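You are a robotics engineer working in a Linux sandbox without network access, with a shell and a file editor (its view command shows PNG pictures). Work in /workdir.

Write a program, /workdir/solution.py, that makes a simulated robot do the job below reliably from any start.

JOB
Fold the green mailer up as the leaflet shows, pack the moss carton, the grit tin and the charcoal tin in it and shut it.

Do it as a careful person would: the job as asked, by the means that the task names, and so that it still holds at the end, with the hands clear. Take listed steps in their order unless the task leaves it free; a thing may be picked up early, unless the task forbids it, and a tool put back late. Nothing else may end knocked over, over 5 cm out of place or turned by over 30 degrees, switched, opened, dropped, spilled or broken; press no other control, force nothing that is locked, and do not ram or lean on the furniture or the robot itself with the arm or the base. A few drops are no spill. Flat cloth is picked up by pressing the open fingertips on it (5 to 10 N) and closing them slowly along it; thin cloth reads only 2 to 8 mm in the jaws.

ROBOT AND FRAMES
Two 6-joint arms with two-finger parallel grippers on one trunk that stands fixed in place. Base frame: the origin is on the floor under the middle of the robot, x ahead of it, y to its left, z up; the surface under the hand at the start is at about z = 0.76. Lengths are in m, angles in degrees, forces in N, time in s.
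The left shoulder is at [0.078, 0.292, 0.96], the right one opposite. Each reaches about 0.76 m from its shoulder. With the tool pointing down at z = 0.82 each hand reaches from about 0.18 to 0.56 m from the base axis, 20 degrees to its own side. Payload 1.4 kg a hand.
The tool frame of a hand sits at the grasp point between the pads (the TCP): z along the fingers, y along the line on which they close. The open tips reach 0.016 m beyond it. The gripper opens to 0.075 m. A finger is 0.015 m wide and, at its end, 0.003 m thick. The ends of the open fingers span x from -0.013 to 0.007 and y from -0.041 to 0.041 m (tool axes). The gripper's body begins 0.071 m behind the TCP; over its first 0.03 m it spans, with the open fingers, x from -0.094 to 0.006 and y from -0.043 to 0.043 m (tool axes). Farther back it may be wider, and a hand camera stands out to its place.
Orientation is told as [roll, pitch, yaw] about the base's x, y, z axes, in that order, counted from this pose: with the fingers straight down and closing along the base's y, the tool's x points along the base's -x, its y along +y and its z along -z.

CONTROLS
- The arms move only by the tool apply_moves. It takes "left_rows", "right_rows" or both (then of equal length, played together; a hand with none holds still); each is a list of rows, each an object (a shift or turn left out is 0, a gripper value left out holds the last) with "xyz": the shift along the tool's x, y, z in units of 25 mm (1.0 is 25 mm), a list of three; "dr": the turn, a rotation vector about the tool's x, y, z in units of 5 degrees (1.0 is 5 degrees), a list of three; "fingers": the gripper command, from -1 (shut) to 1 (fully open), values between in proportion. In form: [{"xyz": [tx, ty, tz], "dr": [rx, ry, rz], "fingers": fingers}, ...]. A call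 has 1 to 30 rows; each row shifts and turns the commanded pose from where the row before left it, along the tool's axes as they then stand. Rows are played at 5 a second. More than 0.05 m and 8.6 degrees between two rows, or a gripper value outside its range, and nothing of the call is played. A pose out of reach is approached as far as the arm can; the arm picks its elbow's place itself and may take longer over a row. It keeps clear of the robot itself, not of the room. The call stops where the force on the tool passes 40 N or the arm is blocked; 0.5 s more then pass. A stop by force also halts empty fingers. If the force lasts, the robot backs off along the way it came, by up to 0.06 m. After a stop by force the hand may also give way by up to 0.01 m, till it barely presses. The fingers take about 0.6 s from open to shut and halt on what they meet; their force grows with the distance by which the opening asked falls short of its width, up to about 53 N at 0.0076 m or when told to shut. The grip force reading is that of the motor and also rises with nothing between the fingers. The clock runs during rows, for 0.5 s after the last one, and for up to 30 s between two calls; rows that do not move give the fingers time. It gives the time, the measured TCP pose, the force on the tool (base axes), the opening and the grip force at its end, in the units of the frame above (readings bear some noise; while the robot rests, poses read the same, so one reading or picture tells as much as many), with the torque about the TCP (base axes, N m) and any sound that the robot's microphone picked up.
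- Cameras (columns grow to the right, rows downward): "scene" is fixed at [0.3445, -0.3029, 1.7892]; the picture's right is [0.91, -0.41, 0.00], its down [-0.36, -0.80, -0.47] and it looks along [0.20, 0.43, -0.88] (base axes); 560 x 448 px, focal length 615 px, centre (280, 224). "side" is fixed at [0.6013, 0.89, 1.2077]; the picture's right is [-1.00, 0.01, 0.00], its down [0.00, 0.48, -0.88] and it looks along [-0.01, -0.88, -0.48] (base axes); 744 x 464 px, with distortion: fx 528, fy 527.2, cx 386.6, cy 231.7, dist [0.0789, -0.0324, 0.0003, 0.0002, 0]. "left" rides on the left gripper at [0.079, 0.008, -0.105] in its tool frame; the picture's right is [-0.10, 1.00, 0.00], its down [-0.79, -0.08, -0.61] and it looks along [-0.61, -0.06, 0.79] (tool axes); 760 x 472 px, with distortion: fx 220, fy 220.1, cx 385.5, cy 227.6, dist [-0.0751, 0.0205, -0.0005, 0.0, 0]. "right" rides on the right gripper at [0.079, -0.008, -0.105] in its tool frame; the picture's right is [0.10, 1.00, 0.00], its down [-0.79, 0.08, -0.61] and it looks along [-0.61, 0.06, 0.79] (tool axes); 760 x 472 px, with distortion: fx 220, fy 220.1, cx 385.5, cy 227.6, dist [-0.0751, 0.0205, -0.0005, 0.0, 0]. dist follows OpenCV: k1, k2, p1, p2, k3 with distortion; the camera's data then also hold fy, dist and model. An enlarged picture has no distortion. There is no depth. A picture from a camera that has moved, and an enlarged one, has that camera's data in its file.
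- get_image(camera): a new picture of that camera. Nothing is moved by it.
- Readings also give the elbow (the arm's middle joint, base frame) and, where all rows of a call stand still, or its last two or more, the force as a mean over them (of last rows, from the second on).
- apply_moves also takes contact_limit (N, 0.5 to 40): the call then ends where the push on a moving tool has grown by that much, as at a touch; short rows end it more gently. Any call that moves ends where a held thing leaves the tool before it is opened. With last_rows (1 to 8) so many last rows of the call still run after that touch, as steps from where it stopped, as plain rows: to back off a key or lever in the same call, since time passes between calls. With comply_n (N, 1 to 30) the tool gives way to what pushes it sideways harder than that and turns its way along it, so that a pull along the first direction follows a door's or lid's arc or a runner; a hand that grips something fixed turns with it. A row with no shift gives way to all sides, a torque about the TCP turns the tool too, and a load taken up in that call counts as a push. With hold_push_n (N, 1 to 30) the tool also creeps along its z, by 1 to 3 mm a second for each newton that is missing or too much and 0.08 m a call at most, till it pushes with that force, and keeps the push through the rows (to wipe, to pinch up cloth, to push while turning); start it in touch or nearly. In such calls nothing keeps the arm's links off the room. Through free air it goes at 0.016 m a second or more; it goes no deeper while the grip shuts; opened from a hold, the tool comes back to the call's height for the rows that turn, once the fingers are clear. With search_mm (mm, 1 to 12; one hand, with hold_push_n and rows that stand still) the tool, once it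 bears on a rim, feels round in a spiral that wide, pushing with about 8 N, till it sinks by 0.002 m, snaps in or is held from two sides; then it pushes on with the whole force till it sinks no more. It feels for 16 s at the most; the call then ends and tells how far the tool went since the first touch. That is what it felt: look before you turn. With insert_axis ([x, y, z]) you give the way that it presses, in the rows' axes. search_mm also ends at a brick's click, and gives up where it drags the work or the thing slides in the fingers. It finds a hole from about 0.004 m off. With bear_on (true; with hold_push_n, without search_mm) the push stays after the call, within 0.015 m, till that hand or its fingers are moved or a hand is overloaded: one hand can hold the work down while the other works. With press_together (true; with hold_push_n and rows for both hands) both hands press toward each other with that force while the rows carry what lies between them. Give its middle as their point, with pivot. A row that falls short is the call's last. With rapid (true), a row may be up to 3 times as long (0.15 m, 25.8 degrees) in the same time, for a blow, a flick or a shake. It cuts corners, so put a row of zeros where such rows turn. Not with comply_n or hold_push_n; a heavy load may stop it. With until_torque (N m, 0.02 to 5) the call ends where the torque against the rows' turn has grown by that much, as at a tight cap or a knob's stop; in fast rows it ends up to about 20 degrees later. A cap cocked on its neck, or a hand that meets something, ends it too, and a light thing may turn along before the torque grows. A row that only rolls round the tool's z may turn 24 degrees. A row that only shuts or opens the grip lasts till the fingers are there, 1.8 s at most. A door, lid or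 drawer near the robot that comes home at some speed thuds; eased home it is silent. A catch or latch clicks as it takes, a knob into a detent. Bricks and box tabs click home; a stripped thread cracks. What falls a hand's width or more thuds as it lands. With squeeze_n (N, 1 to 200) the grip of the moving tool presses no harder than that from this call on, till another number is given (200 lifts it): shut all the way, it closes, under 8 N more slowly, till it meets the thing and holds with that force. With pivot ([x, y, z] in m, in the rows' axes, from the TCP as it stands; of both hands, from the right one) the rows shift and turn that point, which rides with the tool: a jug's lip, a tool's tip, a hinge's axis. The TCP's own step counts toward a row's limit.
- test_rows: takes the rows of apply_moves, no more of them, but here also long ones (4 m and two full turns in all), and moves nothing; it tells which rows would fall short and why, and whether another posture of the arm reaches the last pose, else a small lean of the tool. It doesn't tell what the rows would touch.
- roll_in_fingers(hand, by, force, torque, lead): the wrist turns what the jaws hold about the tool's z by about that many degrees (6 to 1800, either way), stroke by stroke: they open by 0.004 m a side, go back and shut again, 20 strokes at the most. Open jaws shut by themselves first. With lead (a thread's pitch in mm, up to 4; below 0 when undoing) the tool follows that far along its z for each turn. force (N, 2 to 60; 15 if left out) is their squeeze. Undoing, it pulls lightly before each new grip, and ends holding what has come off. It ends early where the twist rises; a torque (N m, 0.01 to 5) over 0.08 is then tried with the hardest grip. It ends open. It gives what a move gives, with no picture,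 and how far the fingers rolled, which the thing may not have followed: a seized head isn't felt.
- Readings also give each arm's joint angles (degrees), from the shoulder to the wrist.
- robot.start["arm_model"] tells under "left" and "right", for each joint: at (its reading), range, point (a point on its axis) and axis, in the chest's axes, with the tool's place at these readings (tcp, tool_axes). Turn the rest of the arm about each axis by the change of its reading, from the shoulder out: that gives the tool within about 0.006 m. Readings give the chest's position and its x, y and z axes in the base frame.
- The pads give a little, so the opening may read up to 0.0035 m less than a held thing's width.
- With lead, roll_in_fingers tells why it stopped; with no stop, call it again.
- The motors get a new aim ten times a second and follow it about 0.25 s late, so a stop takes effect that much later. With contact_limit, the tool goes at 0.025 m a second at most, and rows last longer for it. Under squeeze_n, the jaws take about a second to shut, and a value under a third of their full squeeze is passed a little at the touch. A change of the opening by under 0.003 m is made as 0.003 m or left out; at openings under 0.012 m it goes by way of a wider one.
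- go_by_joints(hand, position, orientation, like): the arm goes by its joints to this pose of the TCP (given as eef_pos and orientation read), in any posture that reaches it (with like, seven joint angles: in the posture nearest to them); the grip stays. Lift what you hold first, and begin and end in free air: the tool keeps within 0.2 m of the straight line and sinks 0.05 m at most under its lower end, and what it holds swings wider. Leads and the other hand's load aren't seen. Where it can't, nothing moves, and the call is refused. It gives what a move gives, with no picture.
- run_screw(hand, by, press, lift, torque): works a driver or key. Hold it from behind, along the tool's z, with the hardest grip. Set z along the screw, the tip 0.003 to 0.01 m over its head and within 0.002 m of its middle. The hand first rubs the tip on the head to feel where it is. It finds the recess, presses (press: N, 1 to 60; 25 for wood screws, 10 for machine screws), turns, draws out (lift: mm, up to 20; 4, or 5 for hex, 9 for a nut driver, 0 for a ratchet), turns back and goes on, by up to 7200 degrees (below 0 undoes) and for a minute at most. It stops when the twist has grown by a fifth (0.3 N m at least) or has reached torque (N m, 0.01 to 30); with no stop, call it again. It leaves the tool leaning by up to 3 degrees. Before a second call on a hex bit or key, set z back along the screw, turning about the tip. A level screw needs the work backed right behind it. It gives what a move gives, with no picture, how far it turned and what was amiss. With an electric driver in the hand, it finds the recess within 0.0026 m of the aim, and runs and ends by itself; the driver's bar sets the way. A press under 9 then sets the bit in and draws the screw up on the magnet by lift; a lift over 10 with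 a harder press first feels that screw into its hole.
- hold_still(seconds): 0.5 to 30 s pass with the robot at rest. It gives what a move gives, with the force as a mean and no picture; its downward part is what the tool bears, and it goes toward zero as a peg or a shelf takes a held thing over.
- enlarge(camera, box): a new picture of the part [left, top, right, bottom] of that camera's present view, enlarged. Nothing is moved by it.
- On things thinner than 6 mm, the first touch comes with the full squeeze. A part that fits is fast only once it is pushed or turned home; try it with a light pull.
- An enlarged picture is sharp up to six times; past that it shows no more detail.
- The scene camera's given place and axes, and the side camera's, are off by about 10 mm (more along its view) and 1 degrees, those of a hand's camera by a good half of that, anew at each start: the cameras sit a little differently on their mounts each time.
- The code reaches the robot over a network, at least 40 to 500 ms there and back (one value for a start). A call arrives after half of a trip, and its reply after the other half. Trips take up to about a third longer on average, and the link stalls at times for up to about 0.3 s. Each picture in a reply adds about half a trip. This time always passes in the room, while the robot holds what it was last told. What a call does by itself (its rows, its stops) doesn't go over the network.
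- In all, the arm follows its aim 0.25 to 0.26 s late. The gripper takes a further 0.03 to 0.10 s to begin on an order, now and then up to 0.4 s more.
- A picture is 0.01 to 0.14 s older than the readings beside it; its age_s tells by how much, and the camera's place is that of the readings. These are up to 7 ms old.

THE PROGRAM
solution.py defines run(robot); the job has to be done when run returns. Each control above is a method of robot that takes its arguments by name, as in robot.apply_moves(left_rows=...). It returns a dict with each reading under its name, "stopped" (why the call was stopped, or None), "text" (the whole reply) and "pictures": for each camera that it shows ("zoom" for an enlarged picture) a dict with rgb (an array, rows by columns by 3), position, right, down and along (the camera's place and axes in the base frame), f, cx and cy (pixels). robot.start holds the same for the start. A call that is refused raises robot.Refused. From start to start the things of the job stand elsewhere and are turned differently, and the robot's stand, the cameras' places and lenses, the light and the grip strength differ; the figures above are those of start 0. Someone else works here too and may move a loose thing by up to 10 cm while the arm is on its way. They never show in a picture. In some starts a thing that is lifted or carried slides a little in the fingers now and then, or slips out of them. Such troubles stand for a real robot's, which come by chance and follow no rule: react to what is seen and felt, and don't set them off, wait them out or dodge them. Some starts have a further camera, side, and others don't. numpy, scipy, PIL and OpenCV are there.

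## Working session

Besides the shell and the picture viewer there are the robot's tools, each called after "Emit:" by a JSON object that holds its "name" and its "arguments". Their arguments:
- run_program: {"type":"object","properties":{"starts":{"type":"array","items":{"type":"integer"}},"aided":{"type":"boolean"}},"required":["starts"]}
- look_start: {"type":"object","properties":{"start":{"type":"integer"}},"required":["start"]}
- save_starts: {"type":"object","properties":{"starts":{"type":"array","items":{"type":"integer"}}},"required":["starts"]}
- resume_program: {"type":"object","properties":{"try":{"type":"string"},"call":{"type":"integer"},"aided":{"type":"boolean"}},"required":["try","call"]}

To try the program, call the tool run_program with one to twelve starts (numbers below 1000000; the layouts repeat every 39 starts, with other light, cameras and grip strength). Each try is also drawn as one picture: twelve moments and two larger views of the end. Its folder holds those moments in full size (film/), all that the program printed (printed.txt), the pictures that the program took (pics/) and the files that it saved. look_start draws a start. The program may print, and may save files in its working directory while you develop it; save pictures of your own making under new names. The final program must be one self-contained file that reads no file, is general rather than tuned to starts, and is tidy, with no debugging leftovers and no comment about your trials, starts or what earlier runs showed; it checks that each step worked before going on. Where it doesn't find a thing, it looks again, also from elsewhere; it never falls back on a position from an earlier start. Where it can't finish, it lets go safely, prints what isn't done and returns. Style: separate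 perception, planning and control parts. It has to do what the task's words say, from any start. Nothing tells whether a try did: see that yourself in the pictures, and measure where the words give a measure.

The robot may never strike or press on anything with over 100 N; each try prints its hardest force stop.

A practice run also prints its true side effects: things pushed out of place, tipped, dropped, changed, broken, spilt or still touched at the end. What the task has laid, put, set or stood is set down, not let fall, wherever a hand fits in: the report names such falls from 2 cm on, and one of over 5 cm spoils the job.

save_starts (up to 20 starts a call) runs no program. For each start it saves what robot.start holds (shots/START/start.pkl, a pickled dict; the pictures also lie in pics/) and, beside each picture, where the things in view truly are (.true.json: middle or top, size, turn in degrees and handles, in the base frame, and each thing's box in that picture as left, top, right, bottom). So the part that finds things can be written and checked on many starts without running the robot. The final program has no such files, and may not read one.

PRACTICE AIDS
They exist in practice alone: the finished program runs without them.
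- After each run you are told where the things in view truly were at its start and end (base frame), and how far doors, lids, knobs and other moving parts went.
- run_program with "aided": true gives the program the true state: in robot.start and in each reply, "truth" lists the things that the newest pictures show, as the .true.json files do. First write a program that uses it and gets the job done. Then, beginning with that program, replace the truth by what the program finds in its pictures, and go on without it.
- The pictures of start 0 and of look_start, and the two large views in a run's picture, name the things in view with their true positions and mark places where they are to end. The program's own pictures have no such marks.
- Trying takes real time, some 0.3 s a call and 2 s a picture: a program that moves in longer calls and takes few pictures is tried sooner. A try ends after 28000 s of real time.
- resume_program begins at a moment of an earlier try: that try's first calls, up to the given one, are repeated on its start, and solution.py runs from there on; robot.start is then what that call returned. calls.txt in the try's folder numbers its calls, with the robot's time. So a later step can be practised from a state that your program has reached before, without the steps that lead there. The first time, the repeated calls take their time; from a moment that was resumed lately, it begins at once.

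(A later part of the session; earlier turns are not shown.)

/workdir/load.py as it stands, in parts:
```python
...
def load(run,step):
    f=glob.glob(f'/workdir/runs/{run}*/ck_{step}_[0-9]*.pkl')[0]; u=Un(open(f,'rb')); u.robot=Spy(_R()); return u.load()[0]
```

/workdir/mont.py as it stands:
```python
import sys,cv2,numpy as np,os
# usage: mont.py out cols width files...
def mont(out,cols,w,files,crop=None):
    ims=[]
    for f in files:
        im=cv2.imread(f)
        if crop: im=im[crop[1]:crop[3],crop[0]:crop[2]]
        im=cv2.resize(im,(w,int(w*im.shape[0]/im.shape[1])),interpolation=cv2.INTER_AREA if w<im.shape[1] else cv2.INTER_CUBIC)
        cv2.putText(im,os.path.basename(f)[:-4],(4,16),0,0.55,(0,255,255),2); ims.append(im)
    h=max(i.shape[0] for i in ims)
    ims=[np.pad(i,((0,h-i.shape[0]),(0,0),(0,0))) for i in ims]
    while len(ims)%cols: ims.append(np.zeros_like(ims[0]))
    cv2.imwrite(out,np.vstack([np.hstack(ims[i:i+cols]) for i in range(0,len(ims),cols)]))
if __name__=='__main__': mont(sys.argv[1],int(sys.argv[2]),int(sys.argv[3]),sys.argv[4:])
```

```bash
cd /workdir; ./pr | cut -c1-170
```

```text
runs/041_start22
== raise_back 69 167s
 71 r [-60. -30. 37.] err [1.1 1.7 2.7] P [ 0.3 0.3 -1.4] op 32.5
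 73 r [-60. -30. 37.] err [1.5 1.7 2.2] P [ 0.2 0.3 -1.2] op 2.5
 75 r [-60. -30. 37.] err [2. 2.5 2.6] P [-0.1 0.5 0.6] op 2.5
 76 l [240. 44. -25.] err [-0.9 -0.2 1.8] P [ 0. 0.2 -0. ] op 50.0
 77 r [-60. -30. 37.] err [ 2.3 -1. 2.2] P [-0.6 -0.3 1.2] op 2.5
 78 r [-60. -30. 37.] err [ 2.4 -0.5 3. ] P [-0.3 0. 0.2] op 32.5
 79 r [-63. -30. 87.] err [ 1.6 -1.4 -3.9] P [-0.6 -0.3 1.6] op 32.5
 81 r [ 20. -45. 3.] err [0.5 0.2 3. ] P [ 0.3 -0.4 -16.4] op 0.0
84 195s LOOK [417. 81.] 10 tilt 0 FR=77 BA=5 LI=4 ?lfe,lo,lt,li,rw
 86 l [228. 46. 71.] err [-0.4 -1.1 2.3] P [-0.3 0.6 0.7] op 50.0
88 down tip [211.9 34.8 90.1] P [-0.2 0.6 0.6] op 50.0 g 0.1 box [ 1. -0.2] 0 FR=77 BA=31
 89 r [ 20. -45. 3.] err [ 1.3 -0.8 0.5] P [ 0.4 0.3 -1.1] op 0.0
 90 r [ 20. -45. 23.] err [-0.8 -2.3 -4.8] P [-0. 0.3 -0.3] op 0.0
93 208s LOOK [418. 81.] 10 tilt 0 FR=77 BA=31 ?lfe,lbe,lo,lt,li
 95 r [ -15. -150. 3.] err [ 0.9 -0.9 0.7] P [ -1. -0.7 -14.5] op 0.0
 96 l [-80. 50. 124.] err [3.2 0.4 3.1] P [-0.7 0.4 0.9] op 50.0
 97 l [-80. 50. 124.] err [2.2 0.4 2.7] P [-0.2 -0.5 -0.1] op 50.0
 99 l [134. 100. 168.] err [-1.2 -0.7 -1.6] P [-0.6 1. 1.3] op 50.0
102 236s LOOK [416. 81.] 11 tilt 0 FR=77 BA=77 ?lfe,lo,lt,li
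== overbend 102 236s
 104 l [-6. 25. 19.] err [-9.5 -0.6 14.6] P [ 2.8 -0.8 -7.2] op 0.0
 105 l [-6. 25. 19.] err [-13.3 -1. 21.5] P [ 4.4 -1.6 -13. ] op 0.0
 106 l [-6. 25. 19.] err [-17.3 -1.3 28.9] P [ 5.8 -2.3 -18.5] op 0.0
 108 l [-89. 25. 51.] err [-0.6 0.7 -0.4] P [ 0.4 -0.3 -1.7] op 0.0
111 263s LOOK [417. 81.] 11 tilt 0 FR=96 BA=77 lfe=-40 rfe=-40 ?LI,TU,lbe,li,lw
 113 r [ -15. -150. 3.] err [-0.3 0.9 0.7] P [ 0.3 0.2 -0.5] op 0.0
 114 r [ -15. -150. 23.] err [-0.5 0.7 -2.2] P [-0.1 -0.5 0.8] op 0.0
== left_ears 114 270s
118 270s LOOK [417. 81.] 11 tilt 0 FR=96 BA=77 lfe=-40 rfe=-40 ?lfe,lbe,lo,lt,li,lw
 120 r [-53. -45. 37.] err [ 2.6 -0.1 2.4] P [-0.3 0.1 0.1] op 32.0
 122 r [-56. -45. 37.] err [1.1 0.7 1.7] P [ 0.4 0.7 -2.3] op 2.5
 123 r [-56. -45. 37.] err [ 3. -0.1 3.4] P [ -0.4 0.3 -13.6] op 2.5
126 282s LOOK [419. 82.] 11 tilt 0 FR=90 BA=76 lfe=-40 rfe=-40 ?TU,lbe,lt,li,lw
 128 l [-32. 61. 27.] err [-1.4 0.3 0.8] P [-0.4 -1.2 -0.8] op 0.0
 130 l [-22. 112. 27.] err [-0.4 -0.6 -0.9] P [0.1 1.1 1.6] op 0.0
133 294s LOOK [419. 82.] 11 tilt 0 FR=90 BA=76 lfe=78 rfe=-40 ?LI,TU,lw,ri,rw
 135 l [38. 61. 30.] err [0.9 0.7 3.7] P [ 1.2 -2.1 -1.8] op 0.0
 136 l [38. 61. 30.] err [0.3 0.1 3. ] P [ 1.4 -1.7 -1.2] op 0.0
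 138 l [ 29. 112. 33.] err [-1.5 -1. 0. ] P [-0.8 1.3 1. ] op 0.0
141 306s LOOK [419. 82.] 11 tilt 0 FR=90 BA=67 lfe=78 lbe=76 rfe=-40 ?LI,TU,rbe,ri,rw
 143 r [-56. -45. 37.] err [-2.4 -2.1 -5.5] P [-0.1 -0.2 1.8] op 32.5
 144 r [-59. -45. 87.] err [-0.7 -2.5 -4.9] P [-0.4 -0.4 2. ] op 32.5
146 loose tip [-61.5 -48.1 82.5] P [-0.4 -0.4 2. ] op 32.5 g 0.1 box [-10. -4.2] -2 FR=87 BA=66 rfe=-40
== right_ears 147 318s
151 318s LOOK [410. 76.] 9 tilt 0 FR=87 BA=67 lfe=78 lbe=76 rfe=-40 ?rfe,rbe,ro,rt,rw
 153 l [-58. 45. 37.] err [ 0.5 -0.8 2.8] P [ 0.4 -1. -1.8] op 32.0
 155 l [-56. 45. 37.] err [ 0. -0.4 2.1] P [-0.4 0.8 2.5] op 2.5
 156 l [-56. 45. 37.] err [ 2.4 -0.4 3. ] P [ -0.4 -0.4 -12.6] op 2.5
159 330s LOOK [410. 76.] 9 tilt 0 FR=90 BA=67 lfe=78 lbe=76 rfe=-40 ?TU,rbe,rt,ri,rw
 161 r [-32. -61. 27.] err [-0.8 -1.5 -1.1] P [-0.9 0.6 -0.1] op 0.0
 163 r [ -22. -112. 27.] err [ 0.2 1. -2.7] P [-0.4 -1. 1.4] op 0.0
166 342s LOOK [410. 76.] 9 tilt 0 FR=90 BA=67 lfe=78 lbe=76 rfe=76 ?LI,TU,li,lw,rw
 168 r [ 43. -61. 33.] err [ 0.9 -0.2 2.4] P [0.1 0.3 0.1] op 0.0
 170 r [ 34. -112. 37.] err [ 0.4 1.3 -2.2] P [-1.5 -1.6 2.2] op 0.0
173 352s LOOK [410. 76.] 9 tilt 0 FR=90 BA=64 lfe=78 lbe=76 rfe=76 rbe=75 ?LI,TU,lt,li,lw
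== right_side 174 356s
 175 l [-58. 45. 37.] err [-0.4 -1.3 2.6] P [ 0.9 -1.5 -4. ] op 2.5
 177 l [-58. 45. 37.] err [-0.2 -0.6 -0.4] P [-0.3 0.8 4. ] op 2.5
 178 r [ 0. -194. -61.] err [-0.5 -0.8 -3.2] P [-0.1 0.4 0.1] op 0.0
 179 l [-58. 45. 37.] err [-0.4 0.2 2.5] P [ 0. -0.1 -0.4] op 2.5
 180 l [-58. 45. 37.] err [1.9 0.2 3.1] P [ -0.1 -0.9 -14.1] op 2.5
 181 r [ 0. -168. 34.] err [ 1.3 -3. 1.4] P [-0.4 2.1 0. ] op 0.0
183 heave2 tip [ 1.3 -171. 35.4] P [-0.4 2.1 0. ] op 0.0 g 38.1 box [0.3 2. ] 0 FR=87 BA=64 rfe=76 rbe=75 ro=21 rt=14 ri=13
 184 r [ 0. -146. 50.] err [ 1.1 -0.5 0.4] P [0.2 1.9 0.2] op 0.0
186 heave4 tip [ 1.1 -146.5 50.4] P [0.2 1.9 0.2] op 0.0 g 37.3 box [0.3 2. ] 0 FR=86 BA=63 rfe=82 rbe=75 ro=43 rt=5 ri=4
 187 r [ 0. -95. 56.] err [0.6 3.2 8.5] P [ 0.2 2.2 -2.1] op 0.0
 188 r [ 0. -95. 56.] err [ 1.1 6.1 16.7] P [ 0.6 1.6 -2.1] op 0.0
 189 r [ 0. -95. 56.] err [1.2 5.5 8.8] P [ 0.1 1. -1.1] op 0.0
 190 r [ 0. -95. 56.] err [-2.2 4.2 -0.4] P [-0.3 0.5 -0.4] op 0.0
193 heave5 tip [ -3.4 -96.2 46.8] P [-0.2 0.6 -0.5] op 0.0 g 38.1 box [0.3 2. ] 0 FR=87 BA=63 rfe=89 rbe=87 ro=86
 194 r [ 0. -175. 55.] err [-0.9 1.5 0.9] P [ 0.1 -0.9 1. ] op 0.0
196 heave8 tip [ -0.9 -173.5 55.9] P [ 0.1 -0.9 1. ] op 0.0 g 37.6 box [0.3 2. ] 0 FR=87 BA=64 rfe=83 rbe=75 ro=46
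 197 l [-56. 45. 37.] err [ 1.6 -1.3 2.4] P [-0.1 -0.1 0.2] op 2.5
 198 l [-56. 45. 37.] err [ 1.6 -1.3 2.4] P [-0.1 -0.1 0.2] op 32.5
 199 l [-55. 45. 87.] err [-0.9 0.4 -1.3] P [-0.2 0.5 2. ] op 32.5
202 391s LOOK [412. 75.] 9 tilt 0 FR=89 BA=64 lfe=77 lbe=76 rfe=85 rbe=75 ro=43 ?LI,TU,lt,li,lw
 204 l [42. 98. 47.] err [ 1.7 -0.9 4.1] P [ 0.7 -0.6 -2.7] op 32.5
 206 l [21. 91. 35.] err [ 2. -1.9 5.5] P [ 2.2 -0.6 -2.2] op 2.0
 207 l [21. 91. 35.] err [ 2.7 -2.5 5.5] P [ 0.4 -0.1 -12.1] op 2.0
210 404s LOOK [415. 74.] 9 tilt 0 FR=89 BA=92 lfe=77 lbe=90 rfe=84 rbe=88 ro=41 ?LI,TU,li,rw
== right_over 210 404s
 212 r [ 0. -132. 113.] err [ -0.8 -17. -7.2] P [ 0.6 3. -0.7] op 55.8
 213 r [ 0. -93. 117.] err [ 2.9 -53.1 -7.7] P [ 2.3 9. -4.2] op 55.0
215 over4 tip [ 2.9 -146.5 109.7] P [ 2.3 9. -4.2] op 55.0 g 0.0 box [2.3 1.7] 2 FR=88 BA=92 ro=59 rt=9 ri=10
 216 r [ 0. -75. 114.] err [ 8.2 -63.4 -7.9] P [ 0.3 11.2 -3.1] op 55.0
218 over5 tip [ 8.2 -137.9 105.9] P [ 0.3 11.2 -3.1] op 55.0 g 0.0 box [ 5.2 13.4] 3 FR=88 BA=92 ro=58 rt=11 ri=12
 219 r [ 0. -58. 102.] err [ 10.9 -73.3 -1.5] P [ 1.8 12.8 -7. ] op 54.5
221 over6 tip [ 10.9 -130.9 100.7] P [ 1.8 12.8 -7. ] op 54.5 g 0.2 box [ 6.2 20.3] 3 FR=88 BA=92 ro=51 rt=15 ri=21
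 222 r [ 0. -47. 85.] err [ 1. -59.3 -17.7] P [ 1.7 10.2 -7.2] op 55.3
224 over7 tip [ 1. -106.3 67.1] P [ 1.7 10.2 -7.2] op 55.3 g 0.0 box [ 4.2 26.7] 1 FR=87 BA=92 rfe=79 ro=28 rt=22 ri=80 rw=2
 225 r [ 0. -44. 65.] err [ 3.4 -10.6 6.2] P [ 2.9 3.5 -7.8] op 52.2
227 over8 tip [ 3.4 -55.1 71. ] P [ 2.9 3.5 -7.8] op 52.2 g 0.0 box [ 4.2 26.7] 1 FR=86 BA=92 rfe=86 rbe=89 ro=67 rt=19 ri=99
 228 r [ -0. -48. 49.] err [ 9.2 -3.3 20.6] P [ 6.6 4.5 -13.5] op 49.0
230 over9 tip [ 9.2 -51.8 69.9] P [ 6.6 4.5 -13.5] op 49.0 g 0.1 box [ 4.2 26.7] 1 FR=86 BA=92 rfe=87 rbe=89 ro=67 rt=18 ri=99
 231 r [ 0. -57. 36.] err [10.5 3.6 32.8] P [ 11.7 6. -20.2] op 41.0
233 over10 tip [ 10.5 -53.8 69. ] P [ 11.7 6. -20.2] op 41.0 g 5.5 box [ 4.2 26.7] 2 FR=87 BA=92 rfe=88 rbe=89 ro=68 rt=16 ri=102
 234 r [ 0. -70. 27.] err [35. 8.5 43.2] P [ 3.7 2.1 -11.5] op 28.5
236 over11 tip [ 35. -61.5 70. ] P [ 3.7 2.1 -11.5] op 28.5 g 2.6 box [ 4.2 26.7] 2 FR=88 BA=92 rfe=90 rbe=89 ro=70 rt=14 ri=104
239 426s LOOK [415. 101.] 11 tilt 0 FR=88 BA=92 lfe=77 lbe=94 rfe=89 rbe=89 ro=70 rt=14 ri=104 ?LI,TU,li
242 pinch tip [ 38.9 -115.6 72.9] P [ 0.3 2.2 -9.1] op 0.0 g 37.9 box [ 1. -0.2] 0 FR=87 BA=92 rfe=87 rbe=89 ro=70 rt=16 ri=101
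245 429s LOOK [416. 101.] 11 tilt 0 FR=87 BA=92 lfe=77 lbe=93 rfe=87 rbe=89 ro=70 rt=16 ri=101 ?LI,TU,li
249 433s LOOK [416. 101.] 11 tilt 0 FR=87 BA=92 lfe=77 lbe=93 rfe=87 rbe=89 ro=70 rt=16 ri=102 ?LI,TU,li
FAILED Trouble('no click') ['right_over', 'roll_over']
252 433s LOOK [416. 101.] 11 tilt 0 FR=87 BA=92 lfe=77 lbe=93 rfe=87 rbe=89 ro=70 rt=16 ri=102 ?LI,TU,li
```

```bash
cd /workdir; P=runs/041_start22/pics; ls $P | grep png | tail -32 | tr '\n' ' '; python3 mont.py /tmp/m.png 2 700 $(ls $P/*.png | tail -31 | head -6)
```

```text
249_left.png 250_right.png 255_zoom.png 256_right.png 258_zoom.png 259_right.png 261_zoom.png 262_right.png 264_zoom.png 265_right.png 267_zoom.png 268_right.png 270_zoom.png 271_right.png 273_zoom.png 274_right.png 276_zoom.png 277_right.png 278_zoom.png 279_left.png 280_right.png 282_zoom.png 283_right.png 284_zoom.png 285_left.png 287_right.png 289_zoom.png 290_left.png 291_right.png 292_zoom.png 293_left.png 294_right.png 
```

View /tmp/m.png

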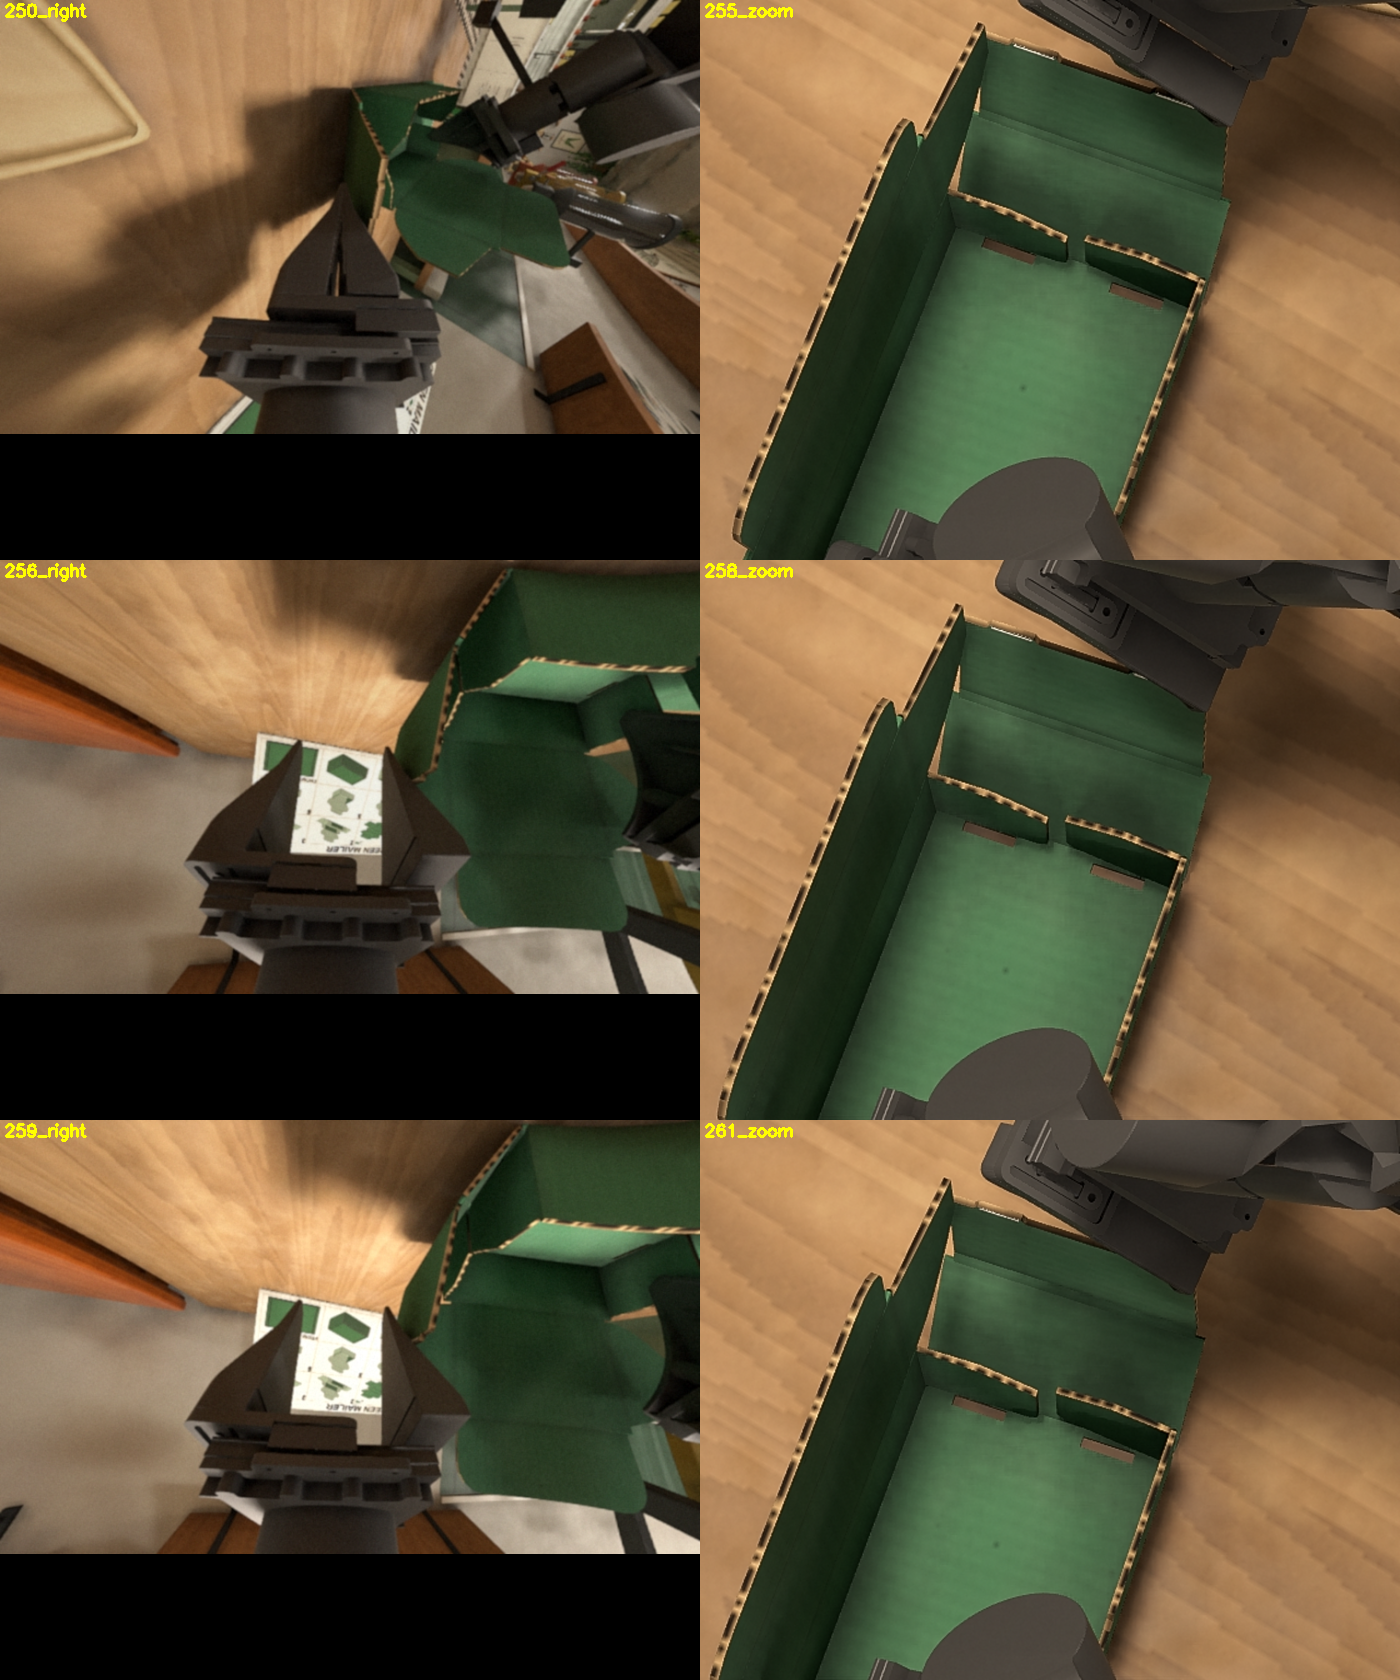

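```bash
cd /workdir
python3 - <<'E'
import json,glob,pickle,numpy as np
L=pickle.load(open('layouts.pkl','rb'))
for s in range(25):
    T={}
    for f in glob.glob(f'shots/{s}/pics/*.true.json'):
        d=json.load(open(f)); d=d if isinstance(d,list) else d.get('things',d)
        for t in d: T[t['name']]=t
    if s==0: print([T[n] for n in('moss carton','charcoal tin')])
    print(s,'%.2f %.2f'%(L[s]['front'],L[s]['left']),*['%s %.3f %.3f %4.0f |'%(n[:4],*T[n]['centre'][:2],T[n]['yaw']) if n in T else n[:4]+' ? |' for n in('moss carton','grit tin','charcoal tin','goods tray')],sorted({tuple(T[n]['size']) for n in('moss carton','grit tin','charcoal tin') if n in T})==[(.051,.051,.021),(.062,.042,.019),(.072,.046,.02)])
    L[s]['goods']={n:(T[n]['centre'],T[n]['yaw']) for n in('moss carton','grit tin','charcoal tin') if n in T}
pickle.dump(L,open('layouts.pkl','wb'))
E
```

```text
[{'name': 'moss carton', 'centre': [0.596, -0.098, 0.736], 'size': [0.072, 0.046, 0.02], 'yaw': 83.0, 'tilt': 0, 'foot_top_z': [0.726, 0.746], 'box': [270, 254, 295, 272]}, {'name': 'charcoal tin', 'centre': [0.678, -0.104, 0.736], 'size': [0.051, 0.051, 0.021], 'yaw': 90.0, 'tilt': 0, 'foot_top_z': [0.726, 0.747]}]
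0 0.36 0.66 moss 0.596 -0.098   83 | grit 0.514 -0.091   91 | char 0.678 -0.104   90 | good ? | True
1 0.18 0.44 moss 0.368 -0.283   94 | grit 0.287 -0.293  102 | char 0.450 -0.274  101 | good 0.368 -0.283   97 | True
2 0.28 0.49 moss 0.473 -0.288  -58 | grit 0.540 -0.241  -50 | char 0.406 -0.336  -51 | good ? | True
3 0.25 0.54 moss 0.452 -0.217  143 | grit 0.406 -0.284  151 | char 0.498 -0.149  150 | good ? | True
4 0.26 0.43 moss 0.441 -0.302  109 | grit 0.365 -0.333  117 | char 0.517 -0.271  116 | good 0.441 -0.302  112 | True
5 0.21 0.58 moss 0.400 -0.132  -63 | grit 0.471 -0.091  -55 | char 0.329 -0.173  -56 | good 0.400 -0.132  -60 | True
6 0.17 0.56 moss 0.357 -0.161  -14 | grit 0.373 -0.081   -6 | char 0.341 -0.241   -7 | good 0.357 -0.161  -11 | True
7 0.26 0.46 moss 0.467 -0.271  -51 | grit 0.528 -0.216  -43 | char 0.406 -0.325  -44 | good ? | True
8 0.28 0.44 moss 0.445 -0.324  -62 | grit 0.515 -0.282  -54 | char 0.374 -0.366  -55 | good 0.445 -0.324  -59 | True
9 0.32 0.49 moss 0.462 -0.236   67 | grit 0.385 -0.208   75 | char 0.539 -0.264   74 | good 0.462 -0.236   70 | True
10 0.27 0.47 moss 0.504 -0.292 -179 | grit 0.511 -0.374 -171 | char 0.498 -0.210 -172 | good ? | True
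11 0.21 0.55 moss 0.433 -0.202  -33 | grit 0.474 -0.131  -25 | char 0.392 -0.273  -26 | good 0.433 -0.202  -30 | True
12 0.28 0.57 moss 0.412 -0.195  -76 | grit 0.490 -0.171  -68 | char 0.334 -0.220  -69 | good 0.412 -0.195  -73 | True
13 0.20 0.64 moss 0.382 -0.117   59 | grit 0.310 -0.079   67 | char 0.455 -0.156   66 | good ? | True
14 0.24 0.43 moss 0.386 -0.309 -119 | grit 0.459 -0.345 -111 | char 0.312 -0.273 -112 | good 0.386 -0.309 -116 | True
15 0.18 0.65 moss 0.314 -0.078 -110 | grit 0.393 -0.101 -102 | char 0.236 -0.054 -103 | good ? | True
16 0.28 0.59 moss 0.434 -0.121  -86 | grit 0.515 -0.111  -78 | char 0.352 -0.131  -79 | good ? | True
17 0.26 0.58 moss 0.463 -0.181  172 | grit 0.455 -0.263  180 | char 0.470 -0.099  179 | good ? | True
18 0.24 0.45 moss 0.443 -0.323 -179 | grit 0.449 -0.404 -171 | char 0.438 -0.241 -172 | good 0.443 -0.323 -176 | True
19 0.23 0.47 moss 0.398 -0.287  -82 | grit 0.479 -0.272  -74 | char 0.318 -0.303  -75 | good 0.398 -0.287  -79 | True
20 0.21 0.46 moss 0.341 -0.272    6 | grit 0.328 -0.191   14 | char 0.353 -0.353   13 | good 0.341 -0.272    9 | True
21 0.17 0.55 moss 0.316 -0.241   94 | grit 0.234 -0.250  102 | char 0.397 -0.231  101 | good ? | True
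22 0.22 0.43 moss 0.384 -0.323   15 | grit 0.359 -0.245   23 | char 0.409 -0.401   22 | good 0.384 -0.323   18 | True
23 0.26 0.60 moss 0.434 -0.103 -112 | grit 0.511 -0.130 -104 | char 0.357 -0.076 -105 | good 0.434 -0.103 -109 | True
24 0.26 0.57 moss 0.484 -0.191  -23 | grit 0.511 -0.114  -15 | char 0.456 -0.268  -16 | good ? | True
```

```bash
cd /workdir; ls; wc -l src/*.py dev.py fake.py
```

```text
__pycache__
dev.py
f1.txt
f2.txt
fake.py
fall
layouts.pkl
load.py
mk
mont.py
old
old2
pics
pr
runs
shots
solution.py
src
start0
t1.py
t4.py
v
  326 src/a_geo.py
  307 src/b_per.py
  472 src/c_plan.py
  136 src/d_ctl.py
  331 src/e_job.py
   92 dev.py
   68 fake.py
 1732 total
```

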